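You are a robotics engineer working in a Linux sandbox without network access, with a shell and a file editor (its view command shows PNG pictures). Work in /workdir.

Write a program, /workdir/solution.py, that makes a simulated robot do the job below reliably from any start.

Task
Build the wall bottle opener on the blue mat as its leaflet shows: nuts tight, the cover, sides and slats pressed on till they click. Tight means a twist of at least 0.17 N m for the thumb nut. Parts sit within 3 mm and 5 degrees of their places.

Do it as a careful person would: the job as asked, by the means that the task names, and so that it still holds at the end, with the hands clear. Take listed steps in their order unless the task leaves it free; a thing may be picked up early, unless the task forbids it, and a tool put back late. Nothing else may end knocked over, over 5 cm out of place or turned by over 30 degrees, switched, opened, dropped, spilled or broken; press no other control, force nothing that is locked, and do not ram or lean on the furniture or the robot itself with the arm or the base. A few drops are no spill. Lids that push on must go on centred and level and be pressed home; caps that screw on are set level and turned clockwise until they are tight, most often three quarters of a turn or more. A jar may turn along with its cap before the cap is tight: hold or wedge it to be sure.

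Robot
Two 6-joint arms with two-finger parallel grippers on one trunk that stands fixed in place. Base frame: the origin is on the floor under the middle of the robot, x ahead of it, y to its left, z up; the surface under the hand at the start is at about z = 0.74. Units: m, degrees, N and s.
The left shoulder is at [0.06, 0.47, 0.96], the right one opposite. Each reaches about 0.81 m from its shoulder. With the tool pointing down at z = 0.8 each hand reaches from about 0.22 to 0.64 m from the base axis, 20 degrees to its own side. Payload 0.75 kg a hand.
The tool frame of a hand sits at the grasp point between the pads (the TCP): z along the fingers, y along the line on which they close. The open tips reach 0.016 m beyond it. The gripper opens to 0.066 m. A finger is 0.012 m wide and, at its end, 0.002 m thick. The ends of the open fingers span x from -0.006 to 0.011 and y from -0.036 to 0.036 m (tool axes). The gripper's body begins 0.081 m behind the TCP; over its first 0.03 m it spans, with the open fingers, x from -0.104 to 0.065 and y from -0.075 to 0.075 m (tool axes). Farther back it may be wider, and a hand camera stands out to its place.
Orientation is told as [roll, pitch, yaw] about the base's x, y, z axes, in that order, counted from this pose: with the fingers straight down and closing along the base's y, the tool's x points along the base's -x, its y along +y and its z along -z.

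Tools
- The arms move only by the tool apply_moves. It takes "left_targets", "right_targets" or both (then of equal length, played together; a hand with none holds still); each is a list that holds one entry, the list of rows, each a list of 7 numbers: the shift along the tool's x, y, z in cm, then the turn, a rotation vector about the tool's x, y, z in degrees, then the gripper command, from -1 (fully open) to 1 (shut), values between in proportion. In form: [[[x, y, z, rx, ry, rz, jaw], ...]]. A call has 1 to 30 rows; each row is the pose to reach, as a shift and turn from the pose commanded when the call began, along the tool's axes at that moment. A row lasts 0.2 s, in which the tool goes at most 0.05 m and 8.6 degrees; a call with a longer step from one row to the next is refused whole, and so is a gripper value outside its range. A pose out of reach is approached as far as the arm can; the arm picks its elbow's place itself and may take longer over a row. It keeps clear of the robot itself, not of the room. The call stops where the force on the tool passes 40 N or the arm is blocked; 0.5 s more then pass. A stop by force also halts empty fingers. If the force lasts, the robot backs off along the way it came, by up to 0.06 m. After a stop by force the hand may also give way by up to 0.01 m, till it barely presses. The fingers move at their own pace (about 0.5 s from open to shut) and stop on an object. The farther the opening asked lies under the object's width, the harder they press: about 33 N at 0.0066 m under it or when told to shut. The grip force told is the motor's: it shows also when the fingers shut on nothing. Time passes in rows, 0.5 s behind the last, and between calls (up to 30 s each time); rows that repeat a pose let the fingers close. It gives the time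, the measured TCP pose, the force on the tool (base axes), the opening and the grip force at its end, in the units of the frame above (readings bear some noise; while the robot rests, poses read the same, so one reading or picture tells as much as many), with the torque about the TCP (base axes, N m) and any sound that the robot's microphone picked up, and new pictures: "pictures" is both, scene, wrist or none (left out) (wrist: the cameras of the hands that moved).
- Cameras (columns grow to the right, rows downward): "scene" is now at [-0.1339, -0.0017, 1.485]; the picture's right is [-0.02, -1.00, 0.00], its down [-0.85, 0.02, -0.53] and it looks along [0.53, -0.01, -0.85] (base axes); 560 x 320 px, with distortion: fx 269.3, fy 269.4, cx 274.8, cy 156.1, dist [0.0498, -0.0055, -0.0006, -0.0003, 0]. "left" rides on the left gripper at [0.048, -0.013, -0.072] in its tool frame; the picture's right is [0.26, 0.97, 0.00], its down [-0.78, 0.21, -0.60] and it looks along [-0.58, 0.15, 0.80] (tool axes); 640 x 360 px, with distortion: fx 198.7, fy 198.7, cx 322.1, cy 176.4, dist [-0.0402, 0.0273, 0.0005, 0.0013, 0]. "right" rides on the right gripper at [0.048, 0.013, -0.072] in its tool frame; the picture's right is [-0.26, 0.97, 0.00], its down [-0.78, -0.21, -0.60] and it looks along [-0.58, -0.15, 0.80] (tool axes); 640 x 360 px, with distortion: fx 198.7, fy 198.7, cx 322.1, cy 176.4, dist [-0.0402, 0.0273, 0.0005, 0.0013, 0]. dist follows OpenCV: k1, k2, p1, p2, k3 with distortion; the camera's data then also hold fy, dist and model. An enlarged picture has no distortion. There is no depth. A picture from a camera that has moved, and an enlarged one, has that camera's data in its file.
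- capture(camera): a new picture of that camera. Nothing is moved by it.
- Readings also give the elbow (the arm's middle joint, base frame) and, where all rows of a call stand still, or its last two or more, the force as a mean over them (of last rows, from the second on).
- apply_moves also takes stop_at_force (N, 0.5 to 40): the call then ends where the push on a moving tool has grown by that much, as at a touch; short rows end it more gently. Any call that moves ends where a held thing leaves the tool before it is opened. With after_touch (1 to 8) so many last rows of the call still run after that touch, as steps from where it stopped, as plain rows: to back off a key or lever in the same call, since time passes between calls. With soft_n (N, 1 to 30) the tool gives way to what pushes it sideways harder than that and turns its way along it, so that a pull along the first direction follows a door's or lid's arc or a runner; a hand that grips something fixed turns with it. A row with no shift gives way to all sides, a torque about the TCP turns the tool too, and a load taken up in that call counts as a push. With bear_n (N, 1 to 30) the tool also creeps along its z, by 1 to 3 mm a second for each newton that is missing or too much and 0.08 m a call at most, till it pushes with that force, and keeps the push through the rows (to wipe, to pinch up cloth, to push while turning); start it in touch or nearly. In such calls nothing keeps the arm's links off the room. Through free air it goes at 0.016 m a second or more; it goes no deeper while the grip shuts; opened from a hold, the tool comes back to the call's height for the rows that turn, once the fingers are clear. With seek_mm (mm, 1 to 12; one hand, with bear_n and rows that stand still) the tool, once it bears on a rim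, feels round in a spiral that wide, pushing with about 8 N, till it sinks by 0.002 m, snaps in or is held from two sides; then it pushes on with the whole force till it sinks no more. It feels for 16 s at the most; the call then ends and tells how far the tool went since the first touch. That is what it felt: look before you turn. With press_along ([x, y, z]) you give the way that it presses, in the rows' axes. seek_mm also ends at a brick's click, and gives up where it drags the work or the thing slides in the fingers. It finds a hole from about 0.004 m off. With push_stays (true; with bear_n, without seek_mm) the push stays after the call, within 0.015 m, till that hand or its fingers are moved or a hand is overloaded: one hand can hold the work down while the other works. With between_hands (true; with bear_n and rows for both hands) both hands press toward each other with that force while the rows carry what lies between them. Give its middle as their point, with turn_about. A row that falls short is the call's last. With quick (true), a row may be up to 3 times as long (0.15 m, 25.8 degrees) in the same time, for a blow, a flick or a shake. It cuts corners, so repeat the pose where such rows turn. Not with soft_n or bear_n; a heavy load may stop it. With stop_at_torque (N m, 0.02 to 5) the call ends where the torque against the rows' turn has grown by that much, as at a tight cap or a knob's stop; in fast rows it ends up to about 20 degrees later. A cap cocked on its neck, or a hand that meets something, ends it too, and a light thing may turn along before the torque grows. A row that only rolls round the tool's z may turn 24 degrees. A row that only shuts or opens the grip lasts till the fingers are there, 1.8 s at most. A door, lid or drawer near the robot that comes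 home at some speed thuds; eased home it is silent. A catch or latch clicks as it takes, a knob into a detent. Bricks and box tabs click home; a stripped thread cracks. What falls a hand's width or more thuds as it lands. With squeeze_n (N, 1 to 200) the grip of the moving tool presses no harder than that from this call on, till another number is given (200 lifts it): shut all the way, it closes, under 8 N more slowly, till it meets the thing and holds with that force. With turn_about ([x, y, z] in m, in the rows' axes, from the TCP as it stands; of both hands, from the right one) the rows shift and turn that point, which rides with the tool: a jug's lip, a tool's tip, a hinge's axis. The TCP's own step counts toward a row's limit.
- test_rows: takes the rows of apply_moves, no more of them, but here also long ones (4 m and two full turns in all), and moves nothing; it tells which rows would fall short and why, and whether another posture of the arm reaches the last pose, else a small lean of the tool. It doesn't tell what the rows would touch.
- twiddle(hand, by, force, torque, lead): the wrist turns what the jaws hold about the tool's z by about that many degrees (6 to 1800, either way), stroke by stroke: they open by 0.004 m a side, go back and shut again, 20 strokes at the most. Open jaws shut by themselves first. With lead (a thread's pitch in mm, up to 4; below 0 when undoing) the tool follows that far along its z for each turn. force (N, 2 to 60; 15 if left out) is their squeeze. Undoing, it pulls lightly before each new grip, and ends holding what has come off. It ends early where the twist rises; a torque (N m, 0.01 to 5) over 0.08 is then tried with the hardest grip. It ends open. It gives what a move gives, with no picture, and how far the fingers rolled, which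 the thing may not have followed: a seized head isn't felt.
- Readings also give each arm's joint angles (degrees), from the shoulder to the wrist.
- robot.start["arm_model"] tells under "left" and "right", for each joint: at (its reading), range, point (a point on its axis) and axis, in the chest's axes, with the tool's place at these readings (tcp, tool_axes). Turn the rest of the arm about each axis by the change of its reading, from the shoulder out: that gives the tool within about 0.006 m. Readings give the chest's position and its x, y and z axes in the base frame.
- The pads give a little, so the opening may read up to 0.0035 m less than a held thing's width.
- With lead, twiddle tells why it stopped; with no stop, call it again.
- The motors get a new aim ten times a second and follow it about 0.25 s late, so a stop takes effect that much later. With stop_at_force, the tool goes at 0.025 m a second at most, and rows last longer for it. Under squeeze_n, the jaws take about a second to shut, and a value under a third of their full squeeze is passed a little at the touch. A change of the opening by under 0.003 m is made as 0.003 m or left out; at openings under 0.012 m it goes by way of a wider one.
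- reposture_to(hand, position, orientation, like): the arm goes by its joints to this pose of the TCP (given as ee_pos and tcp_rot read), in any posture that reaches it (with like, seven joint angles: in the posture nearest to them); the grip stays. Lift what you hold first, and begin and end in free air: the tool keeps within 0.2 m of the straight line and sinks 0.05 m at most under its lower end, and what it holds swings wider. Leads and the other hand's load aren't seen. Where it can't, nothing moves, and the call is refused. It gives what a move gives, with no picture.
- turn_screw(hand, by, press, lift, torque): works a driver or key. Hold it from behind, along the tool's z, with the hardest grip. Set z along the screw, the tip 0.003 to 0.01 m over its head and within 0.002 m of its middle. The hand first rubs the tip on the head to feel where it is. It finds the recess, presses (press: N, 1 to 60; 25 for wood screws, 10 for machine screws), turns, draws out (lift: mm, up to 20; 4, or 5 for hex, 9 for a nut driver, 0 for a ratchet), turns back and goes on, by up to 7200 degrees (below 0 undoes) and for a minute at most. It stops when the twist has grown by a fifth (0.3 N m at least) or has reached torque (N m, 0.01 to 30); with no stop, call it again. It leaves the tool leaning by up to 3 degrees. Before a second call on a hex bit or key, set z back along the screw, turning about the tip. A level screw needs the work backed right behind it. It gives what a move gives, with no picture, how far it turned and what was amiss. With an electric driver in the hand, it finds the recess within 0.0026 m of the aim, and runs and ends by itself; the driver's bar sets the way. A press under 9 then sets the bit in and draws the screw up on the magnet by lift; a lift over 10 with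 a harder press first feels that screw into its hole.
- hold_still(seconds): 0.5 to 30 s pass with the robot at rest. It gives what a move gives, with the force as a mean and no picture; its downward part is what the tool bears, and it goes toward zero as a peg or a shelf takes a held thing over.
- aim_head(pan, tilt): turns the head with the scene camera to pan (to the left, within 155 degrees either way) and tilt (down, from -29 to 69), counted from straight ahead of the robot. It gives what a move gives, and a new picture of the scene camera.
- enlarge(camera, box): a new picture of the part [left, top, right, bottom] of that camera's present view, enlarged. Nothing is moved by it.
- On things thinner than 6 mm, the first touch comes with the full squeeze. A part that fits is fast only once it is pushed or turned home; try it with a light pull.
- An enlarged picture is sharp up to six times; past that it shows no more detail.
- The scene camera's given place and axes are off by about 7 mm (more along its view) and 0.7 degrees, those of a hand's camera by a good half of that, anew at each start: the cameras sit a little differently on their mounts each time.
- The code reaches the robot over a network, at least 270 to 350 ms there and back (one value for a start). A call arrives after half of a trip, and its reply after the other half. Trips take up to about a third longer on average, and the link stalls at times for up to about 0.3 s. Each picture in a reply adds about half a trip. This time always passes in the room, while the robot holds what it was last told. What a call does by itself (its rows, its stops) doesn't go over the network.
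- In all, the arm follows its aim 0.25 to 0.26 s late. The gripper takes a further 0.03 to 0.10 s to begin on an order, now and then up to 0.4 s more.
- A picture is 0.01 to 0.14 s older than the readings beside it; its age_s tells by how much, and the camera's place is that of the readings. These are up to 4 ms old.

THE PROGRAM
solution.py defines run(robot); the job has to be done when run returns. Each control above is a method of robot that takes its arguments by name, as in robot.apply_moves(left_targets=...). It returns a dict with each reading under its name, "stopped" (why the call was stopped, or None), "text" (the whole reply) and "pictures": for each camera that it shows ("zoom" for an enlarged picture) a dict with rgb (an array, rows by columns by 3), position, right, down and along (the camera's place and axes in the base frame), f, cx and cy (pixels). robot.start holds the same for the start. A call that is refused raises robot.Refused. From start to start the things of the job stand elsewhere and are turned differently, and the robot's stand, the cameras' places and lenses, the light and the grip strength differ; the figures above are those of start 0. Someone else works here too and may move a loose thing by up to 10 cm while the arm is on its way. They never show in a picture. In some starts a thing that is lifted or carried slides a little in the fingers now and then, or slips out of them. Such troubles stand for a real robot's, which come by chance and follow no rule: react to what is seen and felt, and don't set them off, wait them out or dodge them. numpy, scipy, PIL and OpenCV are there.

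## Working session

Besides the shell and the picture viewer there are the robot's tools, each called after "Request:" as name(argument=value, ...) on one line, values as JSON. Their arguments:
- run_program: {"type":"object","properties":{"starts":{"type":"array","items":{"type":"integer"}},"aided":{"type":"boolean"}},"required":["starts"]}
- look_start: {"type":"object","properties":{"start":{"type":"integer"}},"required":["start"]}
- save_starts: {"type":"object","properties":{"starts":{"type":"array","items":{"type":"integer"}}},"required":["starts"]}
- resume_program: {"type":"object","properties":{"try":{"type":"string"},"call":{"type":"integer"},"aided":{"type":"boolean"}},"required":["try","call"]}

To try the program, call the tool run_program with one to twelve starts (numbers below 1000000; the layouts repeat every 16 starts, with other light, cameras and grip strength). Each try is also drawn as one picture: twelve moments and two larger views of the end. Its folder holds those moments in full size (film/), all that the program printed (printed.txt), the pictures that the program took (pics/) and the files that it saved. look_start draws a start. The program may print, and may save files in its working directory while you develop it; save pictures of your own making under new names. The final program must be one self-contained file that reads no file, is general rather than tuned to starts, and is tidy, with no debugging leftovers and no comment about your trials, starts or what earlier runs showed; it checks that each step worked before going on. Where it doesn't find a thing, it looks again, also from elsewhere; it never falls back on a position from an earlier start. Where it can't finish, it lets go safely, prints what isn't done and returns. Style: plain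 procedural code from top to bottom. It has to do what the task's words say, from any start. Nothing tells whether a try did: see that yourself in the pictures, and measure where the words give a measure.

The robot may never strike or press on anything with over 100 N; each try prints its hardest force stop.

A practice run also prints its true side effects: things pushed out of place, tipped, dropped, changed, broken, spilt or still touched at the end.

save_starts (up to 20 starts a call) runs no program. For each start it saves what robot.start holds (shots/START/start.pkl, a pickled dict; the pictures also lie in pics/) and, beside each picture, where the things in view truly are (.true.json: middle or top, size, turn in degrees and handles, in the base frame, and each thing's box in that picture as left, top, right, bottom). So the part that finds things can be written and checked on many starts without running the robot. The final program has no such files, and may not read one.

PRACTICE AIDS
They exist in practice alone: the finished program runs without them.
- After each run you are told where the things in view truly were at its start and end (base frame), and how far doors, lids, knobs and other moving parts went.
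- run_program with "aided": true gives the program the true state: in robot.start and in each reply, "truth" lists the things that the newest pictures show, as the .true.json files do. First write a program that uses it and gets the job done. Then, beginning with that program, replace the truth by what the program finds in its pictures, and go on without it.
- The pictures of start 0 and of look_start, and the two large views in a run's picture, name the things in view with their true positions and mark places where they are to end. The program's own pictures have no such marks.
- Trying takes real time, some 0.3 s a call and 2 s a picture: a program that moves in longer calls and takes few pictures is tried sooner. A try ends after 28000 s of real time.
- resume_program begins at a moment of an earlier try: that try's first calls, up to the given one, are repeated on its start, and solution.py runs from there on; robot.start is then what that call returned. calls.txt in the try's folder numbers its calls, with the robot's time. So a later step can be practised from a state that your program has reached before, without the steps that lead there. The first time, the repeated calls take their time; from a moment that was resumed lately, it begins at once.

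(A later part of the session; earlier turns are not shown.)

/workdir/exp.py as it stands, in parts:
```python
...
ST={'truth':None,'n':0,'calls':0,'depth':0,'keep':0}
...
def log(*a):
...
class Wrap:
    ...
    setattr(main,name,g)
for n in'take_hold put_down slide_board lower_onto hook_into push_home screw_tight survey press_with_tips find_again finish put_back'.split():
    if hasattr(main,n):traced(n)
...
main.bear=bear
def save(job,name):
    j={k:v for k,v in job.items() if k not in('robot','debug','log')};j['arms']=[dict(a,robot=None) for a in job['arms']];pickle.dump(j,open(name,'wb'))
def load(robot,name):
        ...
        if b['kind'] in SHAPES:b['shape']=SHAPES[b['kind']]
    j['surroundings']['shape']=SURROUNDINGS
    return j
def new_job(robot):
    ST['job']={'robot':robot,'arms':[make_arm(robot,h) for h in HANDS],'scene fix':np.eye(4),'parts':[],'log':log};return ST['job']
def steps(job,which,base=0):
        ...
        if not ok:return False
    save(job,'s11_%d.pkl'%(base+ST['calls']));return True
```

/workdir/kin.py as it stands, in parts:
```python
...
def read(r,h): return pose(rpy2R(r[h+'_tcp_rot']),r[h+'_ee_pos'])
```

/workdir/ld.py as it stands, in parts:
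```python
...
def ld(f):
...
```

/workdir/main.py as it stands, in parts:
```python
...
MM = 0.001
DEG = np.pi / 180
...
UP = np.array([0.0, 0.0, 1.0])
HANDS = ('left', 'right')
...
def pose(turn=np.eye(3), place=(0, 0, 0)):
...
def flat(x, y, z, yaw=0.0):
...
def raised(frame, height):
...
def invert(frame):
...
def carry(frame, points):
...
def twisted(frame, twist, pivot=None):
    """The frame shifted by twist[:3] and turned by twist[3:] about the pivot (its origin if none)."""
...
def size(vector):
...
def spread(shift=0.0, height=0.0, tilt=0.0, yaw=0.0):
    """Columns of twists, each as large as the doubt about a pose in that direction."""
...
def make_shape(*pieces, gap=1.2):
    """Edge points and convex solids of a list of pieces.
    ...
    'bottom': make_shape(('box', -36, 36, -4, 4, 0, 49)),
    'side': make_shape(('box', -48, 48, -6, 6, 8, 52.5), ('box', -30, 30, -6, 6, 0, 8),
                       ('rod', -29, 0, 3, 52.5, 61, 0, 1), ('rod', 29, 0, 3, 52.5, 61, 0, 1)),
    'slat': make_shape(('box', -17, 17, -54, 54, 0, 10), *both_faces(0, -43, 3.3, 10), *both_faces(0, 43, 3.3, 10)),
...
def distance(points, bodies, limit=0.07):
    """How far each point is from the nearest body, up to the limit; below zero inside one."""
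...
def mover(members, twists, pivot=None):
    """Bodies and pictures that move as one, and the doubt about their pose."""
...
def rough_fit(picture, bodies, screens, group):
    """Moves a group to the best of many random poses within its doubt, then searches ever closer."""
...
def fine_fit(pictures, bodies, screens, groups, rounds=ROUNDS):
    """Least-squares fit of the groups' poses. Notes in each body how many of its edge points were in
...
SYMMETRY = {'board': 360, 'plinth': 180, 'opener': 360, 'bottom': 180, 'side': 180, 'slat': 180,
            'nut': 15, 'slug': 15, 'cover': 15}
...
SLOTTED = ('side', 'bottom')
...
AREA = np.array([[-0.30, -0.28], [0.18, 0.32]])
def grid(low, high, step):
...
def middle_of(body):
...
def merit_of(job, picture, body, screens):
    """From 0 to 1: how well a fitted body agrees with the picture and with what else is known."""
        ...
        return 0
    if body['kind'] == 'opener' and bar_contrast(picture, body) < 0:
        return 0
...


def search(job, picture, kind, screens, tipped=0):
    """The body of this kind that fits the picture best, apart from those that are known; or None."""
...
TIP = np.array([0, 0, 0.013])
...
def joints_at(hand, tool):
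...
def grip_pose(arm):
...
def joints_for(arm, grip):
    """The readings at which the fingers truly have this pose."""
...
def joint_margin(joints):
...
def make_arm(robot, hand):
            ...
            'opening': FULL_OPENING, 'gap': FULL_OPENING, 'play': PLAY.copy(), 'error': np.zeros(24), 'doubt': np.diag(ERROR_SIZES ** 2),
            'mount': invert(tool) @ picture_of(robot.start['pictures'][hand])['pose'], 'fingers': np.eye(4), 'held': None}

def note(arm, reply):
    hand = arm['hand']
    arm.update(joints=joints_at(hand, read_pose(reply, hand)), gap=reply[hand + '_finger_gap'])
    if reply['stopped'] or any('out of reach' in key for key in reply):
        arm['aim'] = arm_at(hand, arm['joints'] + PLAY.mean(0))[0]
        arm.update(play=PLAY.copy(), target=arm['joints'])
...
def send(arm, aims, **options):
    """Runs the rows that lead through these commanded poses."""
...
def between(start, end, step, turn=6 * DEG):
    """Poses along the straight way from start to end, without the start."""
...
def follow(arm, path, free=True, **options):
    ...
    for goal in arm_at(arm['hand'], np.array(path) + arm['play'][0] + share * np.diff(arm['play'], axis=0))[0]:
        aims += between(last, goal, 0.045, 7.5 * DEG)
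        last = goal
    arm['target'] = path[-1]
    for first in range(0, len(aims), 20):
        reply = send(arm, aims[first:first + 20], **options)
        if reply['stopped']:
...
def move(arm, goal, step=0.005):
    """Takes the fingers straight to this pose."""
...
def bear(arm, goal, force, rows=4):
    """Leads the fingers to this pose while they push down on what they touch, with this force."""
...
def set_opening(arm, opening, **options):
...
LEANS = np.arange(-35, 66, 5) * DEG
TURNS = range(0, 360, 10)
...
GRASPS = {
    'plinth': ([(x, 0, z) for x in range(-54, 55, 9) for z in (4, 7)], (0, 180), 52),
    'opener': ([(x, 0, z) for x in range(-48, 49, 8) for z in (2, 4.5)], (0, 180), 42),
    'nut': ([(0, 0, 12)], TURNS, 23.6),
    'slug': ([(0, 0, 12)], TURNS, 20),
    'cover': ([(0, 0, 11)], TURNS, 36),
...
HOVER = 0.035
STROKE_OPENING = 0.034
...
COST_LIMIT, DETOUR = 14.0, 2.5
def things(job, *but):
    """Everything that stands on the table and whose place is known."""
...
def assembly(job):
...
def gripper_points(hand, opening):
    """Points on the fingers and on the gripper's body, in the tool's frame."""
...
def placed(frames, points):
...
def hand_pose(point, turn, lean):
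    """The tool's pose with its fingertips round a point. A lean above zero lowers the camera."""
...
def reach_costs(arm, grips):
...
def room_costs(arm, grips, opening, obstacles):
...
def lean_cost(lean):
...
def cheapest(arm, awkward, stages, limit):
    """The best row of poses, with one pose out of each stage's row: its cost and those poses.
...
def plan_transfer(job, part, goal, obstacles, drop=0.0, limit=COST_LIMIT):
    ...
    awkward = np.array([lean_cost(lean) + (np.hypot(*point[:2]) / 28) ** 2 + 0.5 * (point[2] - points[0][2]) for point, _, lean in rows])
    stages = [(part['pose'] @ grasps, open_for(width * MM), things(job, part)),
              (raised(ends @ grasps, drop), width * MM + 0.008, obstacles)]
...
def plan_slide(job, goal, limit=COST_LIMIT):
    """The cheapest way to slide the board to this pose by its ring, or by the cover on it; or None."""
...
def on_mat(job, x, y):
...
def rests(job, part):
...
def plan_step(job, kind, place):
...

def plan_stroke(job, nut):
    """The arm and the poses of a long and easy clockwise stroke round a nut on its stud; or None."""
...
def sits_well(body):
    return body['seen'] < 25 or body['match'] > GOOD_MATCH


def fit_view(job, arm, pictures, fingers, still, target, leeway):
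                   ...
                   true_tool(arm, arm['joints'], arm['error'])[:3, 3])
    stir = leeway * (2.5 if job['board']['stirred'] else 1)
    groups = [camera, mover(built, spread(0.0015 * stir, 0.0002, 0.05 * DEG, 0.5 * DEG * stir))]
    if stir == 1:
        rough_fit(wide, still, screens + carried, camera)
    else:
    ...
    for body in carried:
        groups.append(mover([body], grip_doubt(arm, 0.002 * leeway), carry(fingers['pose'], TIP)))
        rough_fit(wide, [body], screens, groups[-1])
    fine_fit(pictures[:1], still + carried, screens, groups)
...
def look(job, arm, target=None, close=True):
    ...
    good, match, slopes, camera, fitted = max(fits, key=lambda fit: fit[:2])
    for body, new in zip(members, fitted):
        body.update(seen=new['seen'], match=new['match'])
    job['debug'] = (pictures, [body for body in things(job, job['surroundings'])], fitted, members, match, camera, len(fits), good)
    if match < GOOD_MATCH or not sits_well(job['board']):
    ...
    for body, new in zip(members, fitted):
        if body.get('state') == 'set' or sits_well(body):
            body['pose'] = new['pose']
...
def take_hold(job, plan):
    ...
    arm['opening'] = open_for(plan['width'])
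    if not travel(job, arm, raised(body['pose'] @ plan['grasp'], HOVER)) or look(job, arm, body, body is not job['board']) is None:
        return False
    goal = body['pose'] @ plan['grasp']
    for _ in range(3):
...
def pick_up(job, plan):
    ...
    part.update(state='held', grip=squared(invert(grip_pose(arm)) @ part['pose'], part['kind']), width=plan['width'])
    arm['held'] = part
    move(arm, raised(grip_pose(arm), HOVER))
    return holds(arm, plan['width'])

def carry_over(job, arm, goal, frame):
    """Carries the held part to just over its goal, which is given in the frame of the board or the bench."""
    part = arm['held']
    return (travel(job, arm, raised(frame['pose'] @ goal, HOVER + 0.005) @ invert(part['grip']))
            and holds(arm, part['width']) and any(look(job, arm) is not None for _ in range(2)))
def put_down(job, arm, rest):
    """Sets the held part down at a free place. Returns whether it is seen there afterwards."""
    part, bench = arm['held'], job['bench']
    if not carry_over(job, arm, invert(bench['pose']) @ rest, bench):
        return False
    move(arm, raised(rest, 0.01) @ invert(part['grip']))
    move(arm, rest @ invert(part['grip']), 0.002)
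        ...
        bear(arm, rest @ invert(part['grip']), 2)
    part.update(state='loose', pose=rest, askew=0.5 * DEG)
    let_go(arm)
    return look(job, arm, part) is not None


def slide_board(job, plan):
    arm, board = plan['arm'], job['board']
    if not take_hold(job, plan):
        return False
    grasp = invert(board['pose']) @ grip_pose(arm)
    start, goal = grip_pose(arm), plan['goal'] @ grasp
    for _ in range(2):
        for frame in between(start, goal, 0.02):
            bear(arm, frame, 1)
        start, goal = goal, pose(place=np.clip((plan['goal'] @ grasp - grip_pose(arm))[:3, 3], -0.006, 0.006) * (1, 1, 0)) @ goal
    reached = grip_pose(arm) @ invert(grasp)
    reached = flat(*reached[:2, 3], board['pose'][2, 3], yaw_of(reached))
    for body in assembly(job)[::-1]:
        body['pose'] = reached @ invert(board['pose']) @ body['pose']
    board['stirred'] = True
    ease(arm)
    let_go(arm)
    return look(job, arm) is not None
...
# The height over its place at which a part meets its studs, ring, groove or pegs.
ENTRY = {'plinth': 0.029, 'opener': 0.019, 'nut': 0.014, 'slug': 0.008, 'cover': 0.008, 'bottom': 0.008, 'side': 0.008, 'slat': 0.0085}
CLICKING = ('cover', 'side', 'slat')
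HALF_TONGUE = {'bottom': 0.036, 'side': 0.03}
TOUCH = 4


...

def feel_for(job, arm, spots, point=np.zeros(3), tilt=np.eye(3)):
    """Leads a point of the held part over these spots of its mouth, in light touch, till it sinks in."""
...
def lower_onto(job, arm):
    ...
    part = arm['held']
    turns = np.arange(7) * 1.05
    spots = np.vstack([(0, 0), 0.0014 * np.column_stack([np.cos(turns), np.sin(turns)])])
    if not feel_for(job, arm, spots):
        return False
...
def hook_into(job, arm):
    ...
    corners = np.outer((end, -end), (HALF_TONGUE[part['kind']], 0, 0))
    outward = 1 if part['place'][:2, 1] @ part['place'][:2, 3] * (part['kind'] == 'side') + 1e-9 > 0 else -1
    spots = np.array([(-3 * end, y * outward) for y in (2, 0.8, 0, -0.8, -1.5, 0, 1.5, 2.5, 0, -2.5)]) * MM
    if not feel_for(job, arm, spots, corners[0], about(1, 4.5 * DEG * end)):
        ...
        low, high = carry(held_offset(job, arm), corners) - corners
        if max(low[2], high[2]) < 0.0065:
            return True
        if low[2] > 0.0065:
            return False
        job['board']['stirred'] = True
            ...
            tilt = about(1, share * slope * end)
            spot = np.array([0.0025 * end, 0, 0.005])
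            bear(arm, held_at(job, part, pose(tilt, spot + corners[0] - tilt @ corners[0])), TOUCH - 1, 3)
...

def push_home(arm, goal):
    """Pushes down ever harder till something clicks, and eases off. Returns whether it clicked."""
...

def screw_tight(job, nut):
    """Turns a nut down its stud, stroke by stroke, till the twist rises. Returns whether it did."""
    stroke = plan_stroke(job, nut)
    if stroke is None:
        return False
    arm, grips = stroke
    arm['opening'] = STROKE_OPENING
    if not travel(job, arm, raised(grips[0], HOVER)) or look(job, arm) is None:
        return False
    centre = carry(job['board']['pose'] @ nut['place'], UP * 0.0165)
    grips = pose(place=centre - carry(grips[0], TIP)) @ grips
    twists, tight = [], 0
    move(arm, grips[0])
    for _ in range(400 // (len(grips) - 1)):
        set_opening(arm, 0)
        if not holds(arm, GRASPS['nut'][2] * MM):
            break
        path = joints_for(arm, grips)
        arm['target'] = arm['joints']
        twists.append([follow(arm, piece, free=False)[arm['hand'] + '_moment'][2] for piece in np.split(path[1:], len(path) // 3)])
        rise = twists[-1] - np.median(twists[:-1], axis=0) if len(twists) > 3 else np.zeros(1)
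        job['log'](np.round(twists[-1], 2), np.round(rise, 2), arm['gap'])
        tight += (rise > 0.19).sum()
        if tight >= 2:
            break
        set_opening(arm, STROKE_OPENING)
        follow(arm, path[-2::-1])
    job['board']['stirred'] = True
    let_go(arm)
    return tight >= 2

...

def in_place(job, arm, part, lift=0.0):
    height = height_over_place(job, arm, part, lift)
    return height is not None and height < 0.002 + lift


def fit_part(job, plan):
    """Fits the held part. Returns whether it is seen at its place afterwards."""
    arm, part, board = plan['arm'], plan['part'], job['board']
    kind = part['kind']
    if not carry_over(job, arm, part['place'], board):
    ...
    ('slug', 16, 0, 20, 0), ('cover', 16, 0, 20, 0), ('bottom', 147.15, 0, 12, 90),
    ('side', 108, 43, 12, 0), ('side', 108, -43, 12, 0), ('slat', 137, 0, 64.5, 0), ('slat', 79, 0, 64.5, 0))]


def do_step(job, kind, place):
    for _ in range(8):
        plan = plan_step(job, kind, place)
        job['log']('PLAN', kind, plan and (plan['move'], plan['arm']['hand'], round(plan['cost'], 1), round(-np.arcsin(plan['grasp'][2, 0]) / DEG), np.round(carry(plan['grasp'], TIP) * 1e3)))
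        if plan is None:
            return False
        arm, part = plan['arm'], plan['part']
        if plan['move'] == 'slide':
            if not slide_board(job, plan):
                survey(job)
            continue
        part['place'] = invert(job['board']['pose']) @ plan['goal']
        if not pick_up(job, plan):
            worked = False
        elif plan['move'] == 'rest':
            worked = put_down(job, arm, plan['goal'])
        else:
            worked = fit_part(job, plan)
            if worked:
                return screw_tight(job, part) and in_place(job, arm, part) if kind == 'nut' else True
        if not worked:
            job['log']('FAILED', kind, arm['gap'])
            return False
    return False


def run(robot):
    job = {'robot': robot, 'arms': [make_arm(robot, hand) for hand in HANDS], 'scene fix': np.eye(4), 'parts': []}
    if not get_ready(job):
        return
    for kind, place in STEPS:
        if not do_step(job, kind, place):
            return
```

View /workdir/v/a.png

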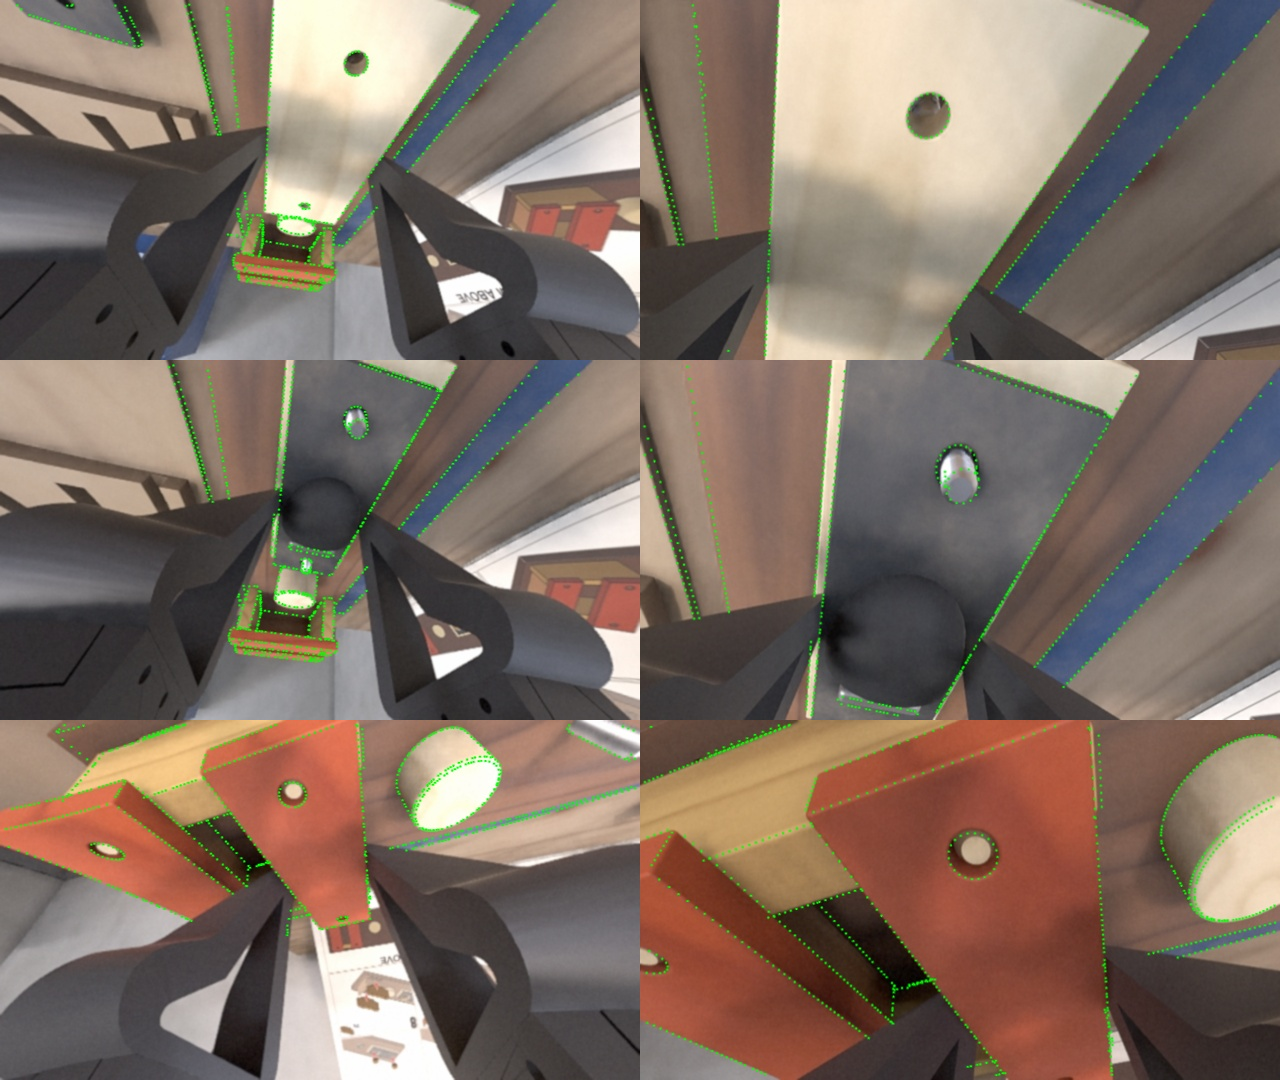

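```bash
cd /workdir; cat > t_a.py <<'E'
from ld import *
from t_dim import err
fs=['runs/026_start0/L%03d.pkl'%i for i in (25,26,27,30,31,32)]+['runs/026_start3/L%03d.pkl'%i for i in (29,30)]
for sh,top,tot,half,tw in((8,52.5,61,48,30),(10,52.5,61,48,30),(10,52,61,48,30),(10,52,60,48,30),(9,52,61,48,30),(10,52,61,47,30),(10,52,61,49,30)):
    SHAPES['side']=make_shape(('box',-half,half,-6,6,sh,top),('box',-tw,tw,-6,6,0,sh),('rod',-29,0,3,top,tot,0,1),('rod',29,0,3,top,tot,0,1));E=[];M=[]
    for f in fs:
        d=ld(f);t=d['t']
        for i in range(2):fine_fit(d['pics'],d['bodies'],[d['fing']],[mover([t],spread(.002,.002,DEG,DEG))],FINER)
        E.append(err(d));M.append(t['match'])
    print(sh,top,tot,half,np.mean(E,0),np.std(E,0),np.round(np.mean(M),3))
d=ld('runs/026_start3/L031.pkl');t=d['t'];p0=t['pose'];F=d['fing']['pose'];tip=carry(F,TIP)
for a in range(-20,21,5):
    t['pose']=twisted(p0,np.r_[0,0,0,F[:3,1]*a*DEG],tip);s=np.array([.002,.0003,.002,.7*DEG,3*DEG,.7*DEG]);g=mover([t],np.kron(np.eye(2),F[:3,:3])*s,tip);t0=time.time()
    rough_fit(d['pics'][0],[t],[d['fing']],g);fine_fit(d['pics'][:1],[t],[d['fing']],[g]);m=t['match'];fine_fit(d['pics'],[t],[d['fing']],[g],FINER)
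    print(a,'%.2f %.2f'%(m,t['match']),'%.1f'%np.degrees(np.arccos(t['pose'][2,2])),err(d),'%.2f'%(time.time()-t0))
E
python3 t_a.py
```

```text
8 52.5 61 48 [-0.1 -1.   0.2] [0.8 0.6 0.9] 0.705
10 52.5 61 48 [-0.1 -1.   0.3] [0.8 0.6 0.8] 0.7
10 52 61 48 [-0.2 -1.   0.4] [0.9 0.6 0.7] 0.71
10 52 60 48 [-0.1 -1.   0.1] [1.  0.6 1.1] 0.692
9 52 61 48 [-0.3 -1.   0.4] [0.8 0.6 0.7] 0.717
10 52 61 47 [ 0.7 -1.1  1. ] [1.3 0.6 1.1] 0.689
10 52 61 49 [-0.7 -0.9  0.3] [1.5 0.6 1.2] 0.715
-20 0.50 0.46 11.1 [-1.9 -1.5 -3.5] 0.05
-15 0.48 0.48 1.7 [ 0.2 -1.2 -4.2] 0.02
-10 0.54 0.49 2.2 [ 0.4 -1.4 -4.1] 0.05
-5 0.50 0.48 7.3 [-0.3 -1.  -2.5] 0.04
0 0.75 0.72 17.5 [-1.  -1.1  0.9] 0.03
5 0.74 0.72 17.5 [-1.  -1.1  0.8] 0.03
10 0.74 0.72 17.6 [-1.  -1.1  0.8] 0.03
15 0.71 0.71 17.7 [-1.1 -1.1  0.7] 0.03
20 0.59 0.54 27.7 [ 3.7 -0.9 -2.7] 0.03
```

```bash
cd /workdir; python3 - <<'E'
def sub(p,*pairs):
    s=open(p).read()
    for a,b in pairs:
        assert s.count(a)==1,(p,a,s.count(a))
        s=s.replace(a,b)
    open(p,'w').write(s)
open('ed.py','w').write('''def sub(p,*pairs):
    p='/workdir/src/'+p if '/' not in p else p
    s=open(p).read()
    for a,b in pairs:
        assert s.count(a)==1,(p,a,s.count(a))
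        s=s.replace(a,b)
    open(p,'w').write(s)
def fn(p,name,new):
    import re
    p='/workdir/src/'+p;s=open(p).read()
    m=re.search(r'(?ms)^def %s\\(.*?(?=^\\S|\\Z)'%name,s[:]) if 0 else None
    a=s.index('def %s('%name);m=re.search(r'\\n\\n\\n(?=\\S)|\\n*\\Z',s[a:]);b=a+m.start()
    s=s[:a]+new.strip('\\n')+s[b:] if new else s[:a]+s[a+m.end():]
    open(p,'w').write(s)
''')
from ed import *
sub('a_geometry.py',("""('box', -48, 48, -6, 6, 8, 52.5), ('box', -30, 30, -6, 6, 0, 8),
                       ('rod', -29, 0, 3, 52.5, 61, 0, 1), ('rod', 29, 0, 3, 52.5, 61, 0, 1)""","""('box', -48, 48, -6, 6, 9.3, 52), ('box', -30, 30, -6, 6, 0, 9.3),
                       ('rod', -29, 0, 3, 52, 61, 0, 1), ('rod', 29, 0, 3, 52, 61, 0, 1)"""))
sub('c_find.py',("""    if body['kind'] == 'opener' and bar""","""    if sum(kind == body['kind'] and size(middle - middle_of(body)) < 0.008 for kind, middle in job['sought in vain']) > 1:
        return 0
    if body['kind'] == 'opener' and bar"""))
sub('d_arms.py',("'held': None}","'held': None,\n            'clicked': False}"),
("""gap=reply[hand + '_finger_gap'])
""","""gap=reply[hand + '_finger_gap'])
    arm['clicked'] |= 'snap' in str(reply.get('heard'))
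"""),
("aims += between(last, goal, 0.045, 7.5 * DEG)","aims += between(last, goal, 0.045, (20 if options.get('quick') else 8.4) * DEG)"),
("""    for first in range(0, len(aims), 20):
        reply = send(arm, aims[first:first + 20], **options)""","""    count = 10 if options.get('quick') else 21
    for first in range(0, len(aims), count):
        reply = send(arm, aims[first:first + count], **options)"""))
sub('f_look.py',("""    return body['seen'] < 25 or body['match'] > GOOD_MATCH
""","""    return body['seen'] < 25 or body['match'] > (0.33 if body['kind'] == 'board' else GOOD_MATCH)


def fit_grip(picture, arm, fingers, screens):
    \"\"\"Finds the held part anew, however far it has turned between the fingers.\"\"\"
    tip, trials = carry(fingers['pose'], TIP), []
    for angle in np.arange(-24, 25, 8) * DEG:
        trial = dict(arm['held'], pose=twisted(arm['held']['pose'], np.r_[0, 0, 0, fingers['pose'][:3, 1] * angle], tip))
        group = mover([trial], grip_doubt(arm, 0.004), tip)
        rough_fit(picture, [trial], screens, group)
        fine_fit([picture], [trial], screens, [group])
        trials.append((trial['match'] - 0.2 * abs(angle), trial['pose']))
    arm['held']['pose'] = max(trials, key=lambda trial: trial[0])[1]
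"""),
("""    stir = leeway * (2.5 if job['board']['stirred'] else 1)
    groups = [camera, mover(built, spread(0.0015 * stir, 0.0002, 0.05 * DEG, 0.5 * DEG * stir))]
    if stir == 1:
""","""    stir = 0.003 * leeway if job['board']['stirred'] else 0.0008 * leeway ** 1.5
    groups = [camera, mover(built, spread(stir, 0.0002, 0.05 * DEG, 6 * stir))]
    if stir < 0.001:
"""),
("""        groups.append(mover([body], grip_doubt(arm, 0.002 * leeway), carry(fingers['pose'], TIP)))
        rough_fit""","""        if leeway > 1:
            fit_grip(wide, arm, fingers, screens)
        groups.append(mover([body], grip_doubt(arm, 0.002), carry(fingers['pose'], TIP)))
        rough_fit"""),
("        if body.get('state') == 'set' or sits_well(body):","        if 'image' in body or body.get('state') == 'set' or sits_well(body):"),
("""    for body, new in zip(members, fitted):
        body.update(seen=new['seen'], match=new['match'])
""","""    for body, new in zip(members, fitted):
        body.update(seen=new['seen'], match=new['match'])
"""))
sub('e_plan.py',("""    stages = [(part['pose'] @ grasps,""","""    awkward += job['chance'].uniform(0, min(job['failures'], 3), len(awkward))
    stages = [(part['pose'] @ grasps,"""))
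fn('e_plan.py','plan_stroke','''
def plan_rest(job, arm):
    """The free place at which the hand can best put down what it holds; or None."""
    part = arm['held']
    turns = np.arange(0, 360, SYMMETRY[part['kind']]) * DEG
    grips = np.array([rest @ flat(0, 0, 0, turns) @ invert(part['grip']) for rest in [part['came from'], *rests(job, part)]])
    poses = cheapest(arm, np.zeros(len(grips)), [(grips, part['width'] + 0.008, things(job))], 3 * COST_LIMIT)[1]
    return poses and poses[0] @ part['grip']


def plan_touch(job, point):
    """The arm and the pose with which shut fingertips come best to this point; or None."""
    leans = LEANS[np.abs(LEANS) < 36 * DEG]
    grips = np.array([hand_pose(point, np.array(TURNS) * DEG, lean) for lean in leans])
    plans = [(*cheapest(arm, (leans / (15 * DEG)) ** 2, [(grips, 0, things(job))], COST_LIMIT), arm) for arm in job['arms']]
    _, poses, arm = min(plans, key=lambda plan: plan[0])
    return poses and (arm, poses[0])


def nut_centre(job, nut):
    return carry(job['board']['pose'] @ nut['place'], UP * 0.016)


def plan_stroke(job, nut):
    """The arm, the turns and the lean of a long and easy clockwise stroke round a nut on its stud; or None."""
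    turns, best, limit = -np.array(TURNS) * DEG, None, COST_LIMIT
    for arm, lean in itertools.product(job['arms'], LEANS[LEANS > 0]):
        grips = hand_pose(nut_centre(job, nut), turns, lean)
        costs = reach_costs(arm, grips) + lean_cost(lean)
        some = costs < limit
        if some.any():
            costs[some] += room_costs(arm, grips[some], STROKE_OPENING, things(job, nut))
        joints = joints_for(arm, grips)
        costs[np.abs(joints - np.roll(joints, 1, axis=0)).max(1) > 40 * DEG] = np.inf
        for first, span in itertools.product(range(len(grips)), (3, 6, 9, 12, 15)):
            cost = costs[(first + np.arange(span + 1)) % len(grips)].max() + 30 / span
            if cost < limit:
                best, limit = (arm, turns[first] - np.arange(0, 10 * span + 1, 7.5) * DEG, lean), cost
    return best
''')
fn('g_skills.py','survey','''
def stands_there(job, picture, part):
    trial = dict(part)
    fine_fit([picture], [trial], things(job, part), [mover([trial], spread(0.002, 0.0005, 0, DEG))])
    return trial['seen'] <= 12 or merit_of(job, picture, trial, things(job, part)) > 0.3


def survey(job, lost=None):
    """Checks from above that all is where it was, and finds anew what isn't, first of all the lost part."""
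    job['parts'] = [part for part in job['parts'] if part is not lost]
    for arm in job['arms']:
        go_home(job, arm)
    picture = overview(job, carry(job['bench']['pose'], grid(*AREA, 0.04).reshape(-1, 3)))
    board, built = job['board'], assembly(job)
    fits, before = [], [body['pose'] for body in built]
    for leeway in (0.004, 0.015, 0.05):
        group = mover(built, spread(leeway, 0, 0, 4 * leeway))
        rough_fit(picture, built, things(job, *built), group)
        fits.append((fine_fit([picture], built, things(job, *built), [group])[0] - leeway, [body['pose'] for body in built]))
        for body, frame in zip(built, before):
            body['pose'] = frame
    match, poses = max(fits, key=lambda fit: fit[0])
    for body, frame in zip(built, poses if match > 0.4 else before):
        body['pose'] = frame
    board['stirred'] = True
    job['parts'] = [part for part in job['parts'] if part['state'] != 'loose' or stands_there(job, picture, part)]
    find_missing(job, picture, fallen=True)
    look_round(job, FIRST_VIEWS + MORE_VIEWS, fallen=True)
''')
sub('g_skills.py',("""    if not travel(job, arm, raised(body['pose'] @ plan['grasp'], HOVER)) or look(job, arm, body, body is not job['board']) is None:
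        return False
""","""    if not travel(job, arm, raised(body['pose'] @ plan['grasp'], HOVER)):
        return False
    if look(job, arm, body, body is not job['board']) is None:
        job['sought in vain'].append((body['kind'], middle_of(body)))
        return False
"""),
("""    arm['held'] = part
""","""    part['came from'] = part['pose']
    arm.update(held=part, clicked=False)
"""),
("""    part.update(state='loose', pose=rest, askew=0.5 * DEG)
    let_go(arm)
    return look(job, arm, part) is not None
""","""    part.update(state='loose', pose=rest, askew=0.5 * DEG)
    let_go(arm)
    return look(job, arm, part) is not None


def free_hand(job, arm):
    \"\"\"Empties a hand: at a free place if it can, else just over what is under it. Returns whether the part's place is known.\"\"\"
    part = arm['held']
    if holds(arm, part['width']):
        rest = plan_rest(job, arm)
        if rest is not None and put_down(job, arm, rest):
            return True
    if arm['held'] is not None and holds(arm, part['width']):
        points = np.vstack([carry(part['grip'], part['shape']['corners']), *gripper_points(arm['hand'], arm['gap'])])
        way = flat(0, 0, 0) - np.arange(0, 0.2, 0.002)[:, None, None] * np.outer((0, 0, 1, 0), (0, 0, 0, 1))
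        room = distance(placed(way @ grip_pose(arm), points), things(job)).min(1)
        move(arm, way[np.argmax(room < 0.003)] @ grip_pose(arm))
    if arm['held'] is not None:
        part['state'] = 'loose'
        let_go(arm)
    return False
"""),
("'side': 0.008, 'slat': 0.0085}","'side': 0.0093, 'slat': 0.009}"),
("""TOUCH = 4
""","""# Where a fingertip can press on a part (mm).
TOPS = {'plinth': ((-25, 0, 10), (25, 0, 10)), 'opener': ((-34, 0, 5), (34, 0, 5)), 'slug': ((0, 0, 20),), 'nut': ((0, 0, 21),),
        'cover': ((0, 0, 26),), 'bottom': ((0, 0, 49),), 'side': ((0, 0, 52),), 'slat': ((0, 0, 10), (0, -30, 10), (0, 30, 10))}
TOUCH = 4
TIGHTENING = 0.22
"""),
("""        if max(low[2], high[2]) < 0.0065:
            return True
        if low[2] > 0.0065:
""","""        if max(low[2], high[2]) < ENTRY[part['kind']] - 0.0015:
            return True
        if low[2] > ENTRY[part['kind']] - 0.0015:
"""),
("spot = np.array([0.0025 * end, 0, 0.005])","spot = np.array([0.0025 * end, 0, ENTRY[part['kind']] - 0.003])"),
("""    outward = 1 if part['place'][:2, 1] @ part['place'][:2, 3] * (part['kind'] == 'side') + 1e-9 > 0 else -1
    spots = np.array([(-3 * end, y * outward) for""","""    spots = np.array([(-3 * end, y * outward(part)) for"""),
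("""def feel_for(""","""def outward(part):
    \"\"\"Which way along its y a panel's place faces away from the board's middle.\"\"\"
    return np.sign(part['place'][:2, 1] @ part['place'][:2, 3])


def approach(job, arm):
    \"\"\"Brings the held part over its place, after a look from where it doesn't hide that place.\"\"\"
    part, board = arm['held'], job['board']
    over = flat(0, 0.004 * outward(part), 0.05) if part['kind'] == 'side' else flat(0, 0, max(0.03, ENTRY[part['kind']] + 0.014))
    over = part['place'] @ over
    ahead = -(over @ invert(part['grip']))[:3, 0] * (1, 1, 0)
    aside = pose(place=0.03 * ahead / size(ahead)) @ over
    if part['kind'] in ('plinth', 'opener') and reach_costs(arm, board['pose'] @ aside @ invert(part['grip'])) < 3:
        if not carry_to(job, arm, board['pose'] @ aside):
            return False
    elif not carry_to(job, arm, board['pose'] @ over):
        return False
    move(arm, board['pose'] @ over @ invert(part['grip']))
    return True


def feel_for("""),
("""    turns = np.arange(7) * 1.05
    spots = np.vstack([(0, 0), 0.0014 * np.column_stack([np.cos(turns), np.sin(turns)])])
""","""    turns = np.arange(12) * 1.15
    spots = np.vstack([(0, 0), np.linspace(0.0012, 0.003, 12)[:, None] * np.column_stack([np.cos(turns), np.sin(turns)])])
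"""),
("""    if not carry_over(job, arm, invert(bench['pose']) @ rest, bench):
        return False
""","""    if not carry_to(job, arm, raised(rest, HOVER)):
        return False
"""),("    part, bench = arm['held'], job['bench']\n","    part = arm['held']\n"))
fn('g_skills.py','carry_over','''
def carry_to(job, arm, goal):
    """Carries the held part to this pose. Returns whether it is still held, and seen well there."""
    part = arm['held']
    return (travel(job, arm, goal @ invert(part['grip'])) and holds(arm, part['width'])
            and any(look(job, arm) is not None for _ in range(2)))
''')
fn('g_skills.py','push_home','''
def push_down(arm, goal, forces=(8, 13, 18, 23, 28, 32)):
    """Pushes down ever harder till something clicks, and eases off."""
    for force in forces:
        if arm['clicked'] or bear(arm, goal, force, 5)['stopped']:
            break
    ease(arm)


def press_on(job, part, top):
    """Presses a part home with the shut fingertips. Returns the arm that did; or None."""
    point = np.array(top) * MM + UP * 0.009
    plan = plan_touch(job, carry(part['pose'], point))
    if plan is None:
        return None
    arm, goal = plan
    touch = invert(part['pose']) @ goal
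    arm.update(opening=0, clicked=False)
    if not travel(job, arm, raised(goal, HOVER)):
        return None
    look(job, arm)
    move(arm, raised(part['pose'] @ touch, 0.01))
    move(arm, part['pose'] @ touch, 0.002)
    push_down(arm, raised(part['pose'] @ touch, -0.005), *[] if part['kind'] in CLICKING else [(3, 7)])
    move(arm, raised(part['pose'] @ touch, HOVER))
    set_opening(arm, STROKE_OPENING)
    return arm
''')
fn('g_skills.py','screw_tight','''
def screw_tight(job, nut):
    """Turns a nut down its stud, stroke by stroke. Returns whether the twist rose enough with the nut seen down."""
    stroke = plan_stroke(job, nut)
    if stroke is None:
        return False
    arm, turns, lean = stroke
    arm['opening'] = STROKE_OPENING
    if not travel(job, arm, raised(hand_pose(nut_centre(job, nut), turns[0], lean), HOVER)):
        return False
    height, stops, misses = height_over_place(job, arm, nut, 0.007), 0, 0
    for count in range(1, int(4000 * DEG / np.ptp(turns))):
        grips = hand_pose(nut_centre(job, nut), turns, lean)
        move(arm, grips[0])
        set_opening(arm, 0)
        held, path = holds(arm, GRASPS['nut'][2] * MM), joints_for(arm, grips)
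        arm['target'] = arm['joints']
        stopped = held and 'torque' in str(follow(arm, path[1:], free=False, stop_at_torque=TIGHTENING)['stopped'])
        set_opening(arm, STROKE_OPENING)
        back = path[np.abs(path - arm['joints']).sum(1).argmin()::-2]
        follow(arm, np.vstack([back[1:], path[0]]), quick=True)
        if stopped or not held or count % 3 == 0:
            height = height_over_place(job, arm, nut, 0.007)
        stops, misses = (stops + 1) * stopped, misses + (not held)
        job['log']('stroke', count, held, stopped, height)
        if stops == 2 or misses == 3:
            break
    move(arm, raised(grip_pose(arm), HOVER))
    return stops == 2 and in_place(job, arm, nut)
''')
fn('g_skills.py','in_place','''
def in_place(job, arm, part, lift=0.0):
    """Looks, if need be from farther up too, whether a part sits at its place or up to the lift over it."""
    height = height_over_place(job, arm, part, lift + 0.002)
    if height is None and joint_margin(joints_for(arm, raised(grip_pose(arm), 0.025))) > 0:
        move(arm, raised(grip_pose(arm), 0.025))
        height = height_over_place(job, arm, part, lift + 0.002)
    return height is not None and height < 0.0023 + lift
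''')
fn('g_skills.py','fit_part','''
def fit_part(job, arm):
    """Fits the held part. Returns whether it has clicked home or is seen at its place afterwards."""
    part = arm['held']
    kind = part['kind']
    for _ in range(3):
        if not approach(job, arm):
            return False
        if hook_into(job, arm) if kind in SLOTTED else lower_onto(job, arm):
            break
        ease(arm)
        move(arm, raised(grip_pose(arm), 0.02))
    else:
        return False
    push_down(arm, raised(grip_pose(arm), -0.003), *[] if kind in CLICKING else [()])
    let_go(arm)
    lift = 0.007 * (kind == 'nut')
    for top in TOPS[kind] * 2:
        seen = in_place(job, arm, part, lift)
        if arm['clicked'] if kind in CLICKING else seen:
            return True
        arm = press_on(job, part, top) or arm
    return in_place(job, arm, part, lift)
''')
s=open('src/h_run.py').read()
s=s.replace("108, 43, 12,","108, 43, 10.6,").replace("108, -43, 12,","108, -43, 10.6,").replace("64.5","62.6")
s=s[:s.index('def do_step')]+'''def do_step(job, kind, place):
    """Brings a part of this kind to its place, making up for what goes wrong. Returns whether that step is done."""
    job['failures'] = 0
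    for _ in range(16):
        plan = plan_step(job, kind, place)
        job['log']('PLAN', kind, plan and (plan['move'], plan['arm']['hand'], round(float(plan['cost']), 1), round(-np.arcsin(plan['grasp'][2, 0]) / DEG), np.round(carry(plan['grasp'], TIP) * 1e3)))
        arm, part, worked = None, None, False
        if plan is None:
            job['sought in vain'].clear()
        elif plan['move'] == 'slide':
            worked = slide_board(job, plan)
        else:
            arm, part = plan['arm'], plan['part']
            part['place'] = invert(job['board']['pose']) @ plan['goal']
            if pick_up(job, plan):
                worked = put_down(job, arm, plan['goal']) if plan['move'] == 'rest' else fit_part(job, arm)
            if worked and plan['move'] == 'fit':
                return kind != 'nut' or any(screw_tight(job, part) for _ in range(2))
        if not worked:
            job['log']('FAILED', kind)
            job['failures'] += 1 if plan else 3
            known = arm is not None and arm['held'] is not None and free_hand(job, arm)
            if job['failures'] > 7:
                break
            survey(job, None if known else part)
    return False


def centre_board(job):
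    """Slides the board back to the mat's middle if it has left that."""
    for _ in range(3):
        x, y = (invert(job['bench']['pose']) @ job['board']['pose'])[:2, 3]
        goals = [on_mat(job, x * share, y * share) for share in (0, 0.3, 0.6)]
        if abs(x) < 0.02 and abs(y) < 0.017:
            return
        plan = next(filter(None, (plan_slide(job, goal) for goal in goals)), None)
        if plan is None:
            return
        if not slide_board(job, plan):
            survey(job)


def make_job(robot):
    return {'robot': robot, 'arms': [make_arm(robot, hand) for hand in HANDS], 'scene fix': np.eye(4), 'parts': [],
            'sought in vain': [], 'failures': 0, 'chance': np.random.default_rng(0)}


def run(robot):
    job = make_job(robot)
    left = list(STEPS)
    try:
        if not get_ready(job):
            print('Nothing is done: the board and the mat were not found.')
            return
        while left and do_step(job, *left[0]):
            left.pop(0)
        centre_board(job)
    except robot.Refused as refusal:
        print('The robot refused a call:', refusal)
    try:
        for arm in job['arms']:
            if arm['held'] is not None:
                free_hand(job, arm)
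            go_home(job, arm)
    except robot.Refused as refusal:
        print('The hands could not be taken clear:', refusal)
    print('Not done: ' + ', '.join(kind for kind, _ in left) if left else 'The bottle opener is built.')
'''
open('src/h_run.py','w').write(s)
sub('/workdir/exp.py',("""    ST['job']={'robot':robot,'arms':[make_arm(robot,h) for h in HANDS],'scene fix':np.eye(4),'parts':[],'log':log};return ST['job']""","""    ST['job']=dict(make_job(robot),log=log);return ST['job']"""),
("push_home screw_tight survey press_with_tips find_again finish put_back","push_down screw_tight survey press_on free_hand centre_board"),
("def save(job,name):","""_follow=main.follow
def follow(arm,path,free=True,**k):
    q=arm['joints'];pl=arm['play'].copy();r=_follow(arm,path,free,**k)
    if free and not r['stopped']:
        with open('moves.pkl','ab') as f:pickle.dump(dict(n=ST['calls'],hand=arm['hand'],q0=q,path=np.array(path),q=arm['joints'],aim=joints_at(arm['hand'],arm['aim']),play=pl,held=arm['held'] and arm['held']['kind'],F=r[arm['hand']+'_wrist_force']),f)
    return r
main.follow=follow
def save(job,name):"""),
("    j['surroundings']['shape']","    j={**make_job(robot),**j};ST['job']=j\n    for a in j['arms']:a.setdefault('clicked',False)\n    j['surroundings']['shape']"),
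("    save(job,'s11_%d.pkl'%(base+ST['calls']));return True","    save(job,'s11_%d.pkl'%(base+ST['calls']));return True\ndef whole(robot,keep=0):\n    job=new_job(Wrap(robot));ST['keep']=keep;get_ready(job);log('MISSING',missing(job))\n    if steps(job,range(11)):main.centre_board(job)\n    for a in job['arms']:go_home(job,a)\n    print('cpu %.0f'%time.process_time())"))
E
grep -n "def flat" -A2 src/a_geometry.py; python3 build.py; python3 -m pyflakes main.py 2>/dev/null | head; cat t_plan.py
```

```text
44:def flat(x, y, z, yaw=0.0):
45-    return pose(about(2, yaw), (x, y, z))
46-
from lay import *
import sys
PL={'plinth':[(-90,0,20,0)],'opener':[(-90,0,30,0)],'nut':[(-135,0,35,0),(-45,0,35,0)],'slug':[(16,0,20,0)],'cover':[(16,0,20,0)],'bottom':[(147,0,12,90)],'side':[(108,43,12,0),(108,-43,12,0)],'slat':[(137,0,64.5,0),(79,0,64.5,0)]}
class R: start=pickle.load(open('shots/0/start.pkl','rb'))
arms=[make_arm(R,h) for h in HANDS]
for s in map(int,sys.argv[1:]):
    t0=time.time();B=layout(s);board=[b for b in B if b['kind']=='board'][0];c=[b for b in B if b['kind']=='bottom'][0]['pose']
    M=flat(c[0,3]+.122,c[1,3],TABLE)
    if sum(b['kind']=='nut' for b in B)<2:B.append({'kind':'nut','shape':SHAPES['nut'],'pose':flat(.501,.043,TABLE)})
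    job={'arms':arms,'board':board,'bench':{'kind':'bench','shape':SHAPES['bench'],'pose':M},'surroundings':{'kind':'s','shape':SURROUNDINGS,'pose':M},'parts':[dict(b,state='loose') for b in B if b is not board]}
    out=[]
    for k in PL:
        for (u,v,z,y) in PL[k]:
            place=flat(u*MM,v*MM,z*MM,y*DEG)
            for i in range(4):
                pl=plan_step(job,k,place)
                if pl is None:out.append(k[:3]+':NONE');break
                t='%s%.0f/%.0f'%(pl['arm']['hand'][0],-np.arcsin(pl['grasp'][2,0])/DEG,pl['cost']);p=pl['part']
                if pl['move']=='slide':
                    D=pl['goal']@invert(board['pose'])
                    for b in assembly(job):b['pose']=D@b['pose']
                    out.append('SLIDE(%.0f,%.0f)'%tuple((pl['goal'][:2,3]-M[:2,3])*1e3)+t)
                elif pl['move']=='rest':p['pose']=pl['goal'];out.append('REST(%.0f,%.0f)'%tuple((pl['goal'][:2,3]-M[:2,3])*1e3)+t)
                else:
                    p.update(pose=pl['goal'],state='set',place=place);out.append(k[:3]+':'+t)
                    if k=='nut':a=plan_stroke(job,p);out[-1]+='~NONE' if a is None else '~%s%d'%(a[0]['hand'][0],10*len(a[1])-10)
                    break
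    pl=plan_slide(job,on_mat(job,0,0))
    print(s,'%.0fs'%(time.time()-t0),' '.join(out),'back',pl and '%.0f'%pl['cost'])
```

```bash
cd /workdir; cat > solution.py <<'E'
import sys; sys.path.insert(0,'/workdir')
from exp import *
def run(robot):
    whole(robot,1)
E
sed -i "s/job={'arms':arms,/job={'failures':0,'chance':np.random.default_rng(0),'sought in vain':[],'arms':arms,/; s/10\*len(a\[1\])-10/7.5*(len(a[1])-1)/; s/64.5/62.6/g; s/43,12,0/43,10.6,0/g" t_plan.py; python3 t_plan.py 0 1
```

```text
0 3s pli:l15/1 ope:l15/1 nut:l40/1~l150 nut:l25/3~l120 slu:l25/2 cov:r35/2 bot:r25/0 sid:r40/3 sid:r20/0 sla:r20/0 sla:r30/1 back 1
1 6s pli:l15/1 ope:l10/1 nut:l35/1~l150 nut:l35/3~l150 slu:l30/2 REST(-240,-232)r20/1 cov:l20/1 bot:l40/3 SLIDE(-30,30)l20/0 sid:l30/1 sid:l15/0 sla:l20/1 sla:l20/1 back 0
```

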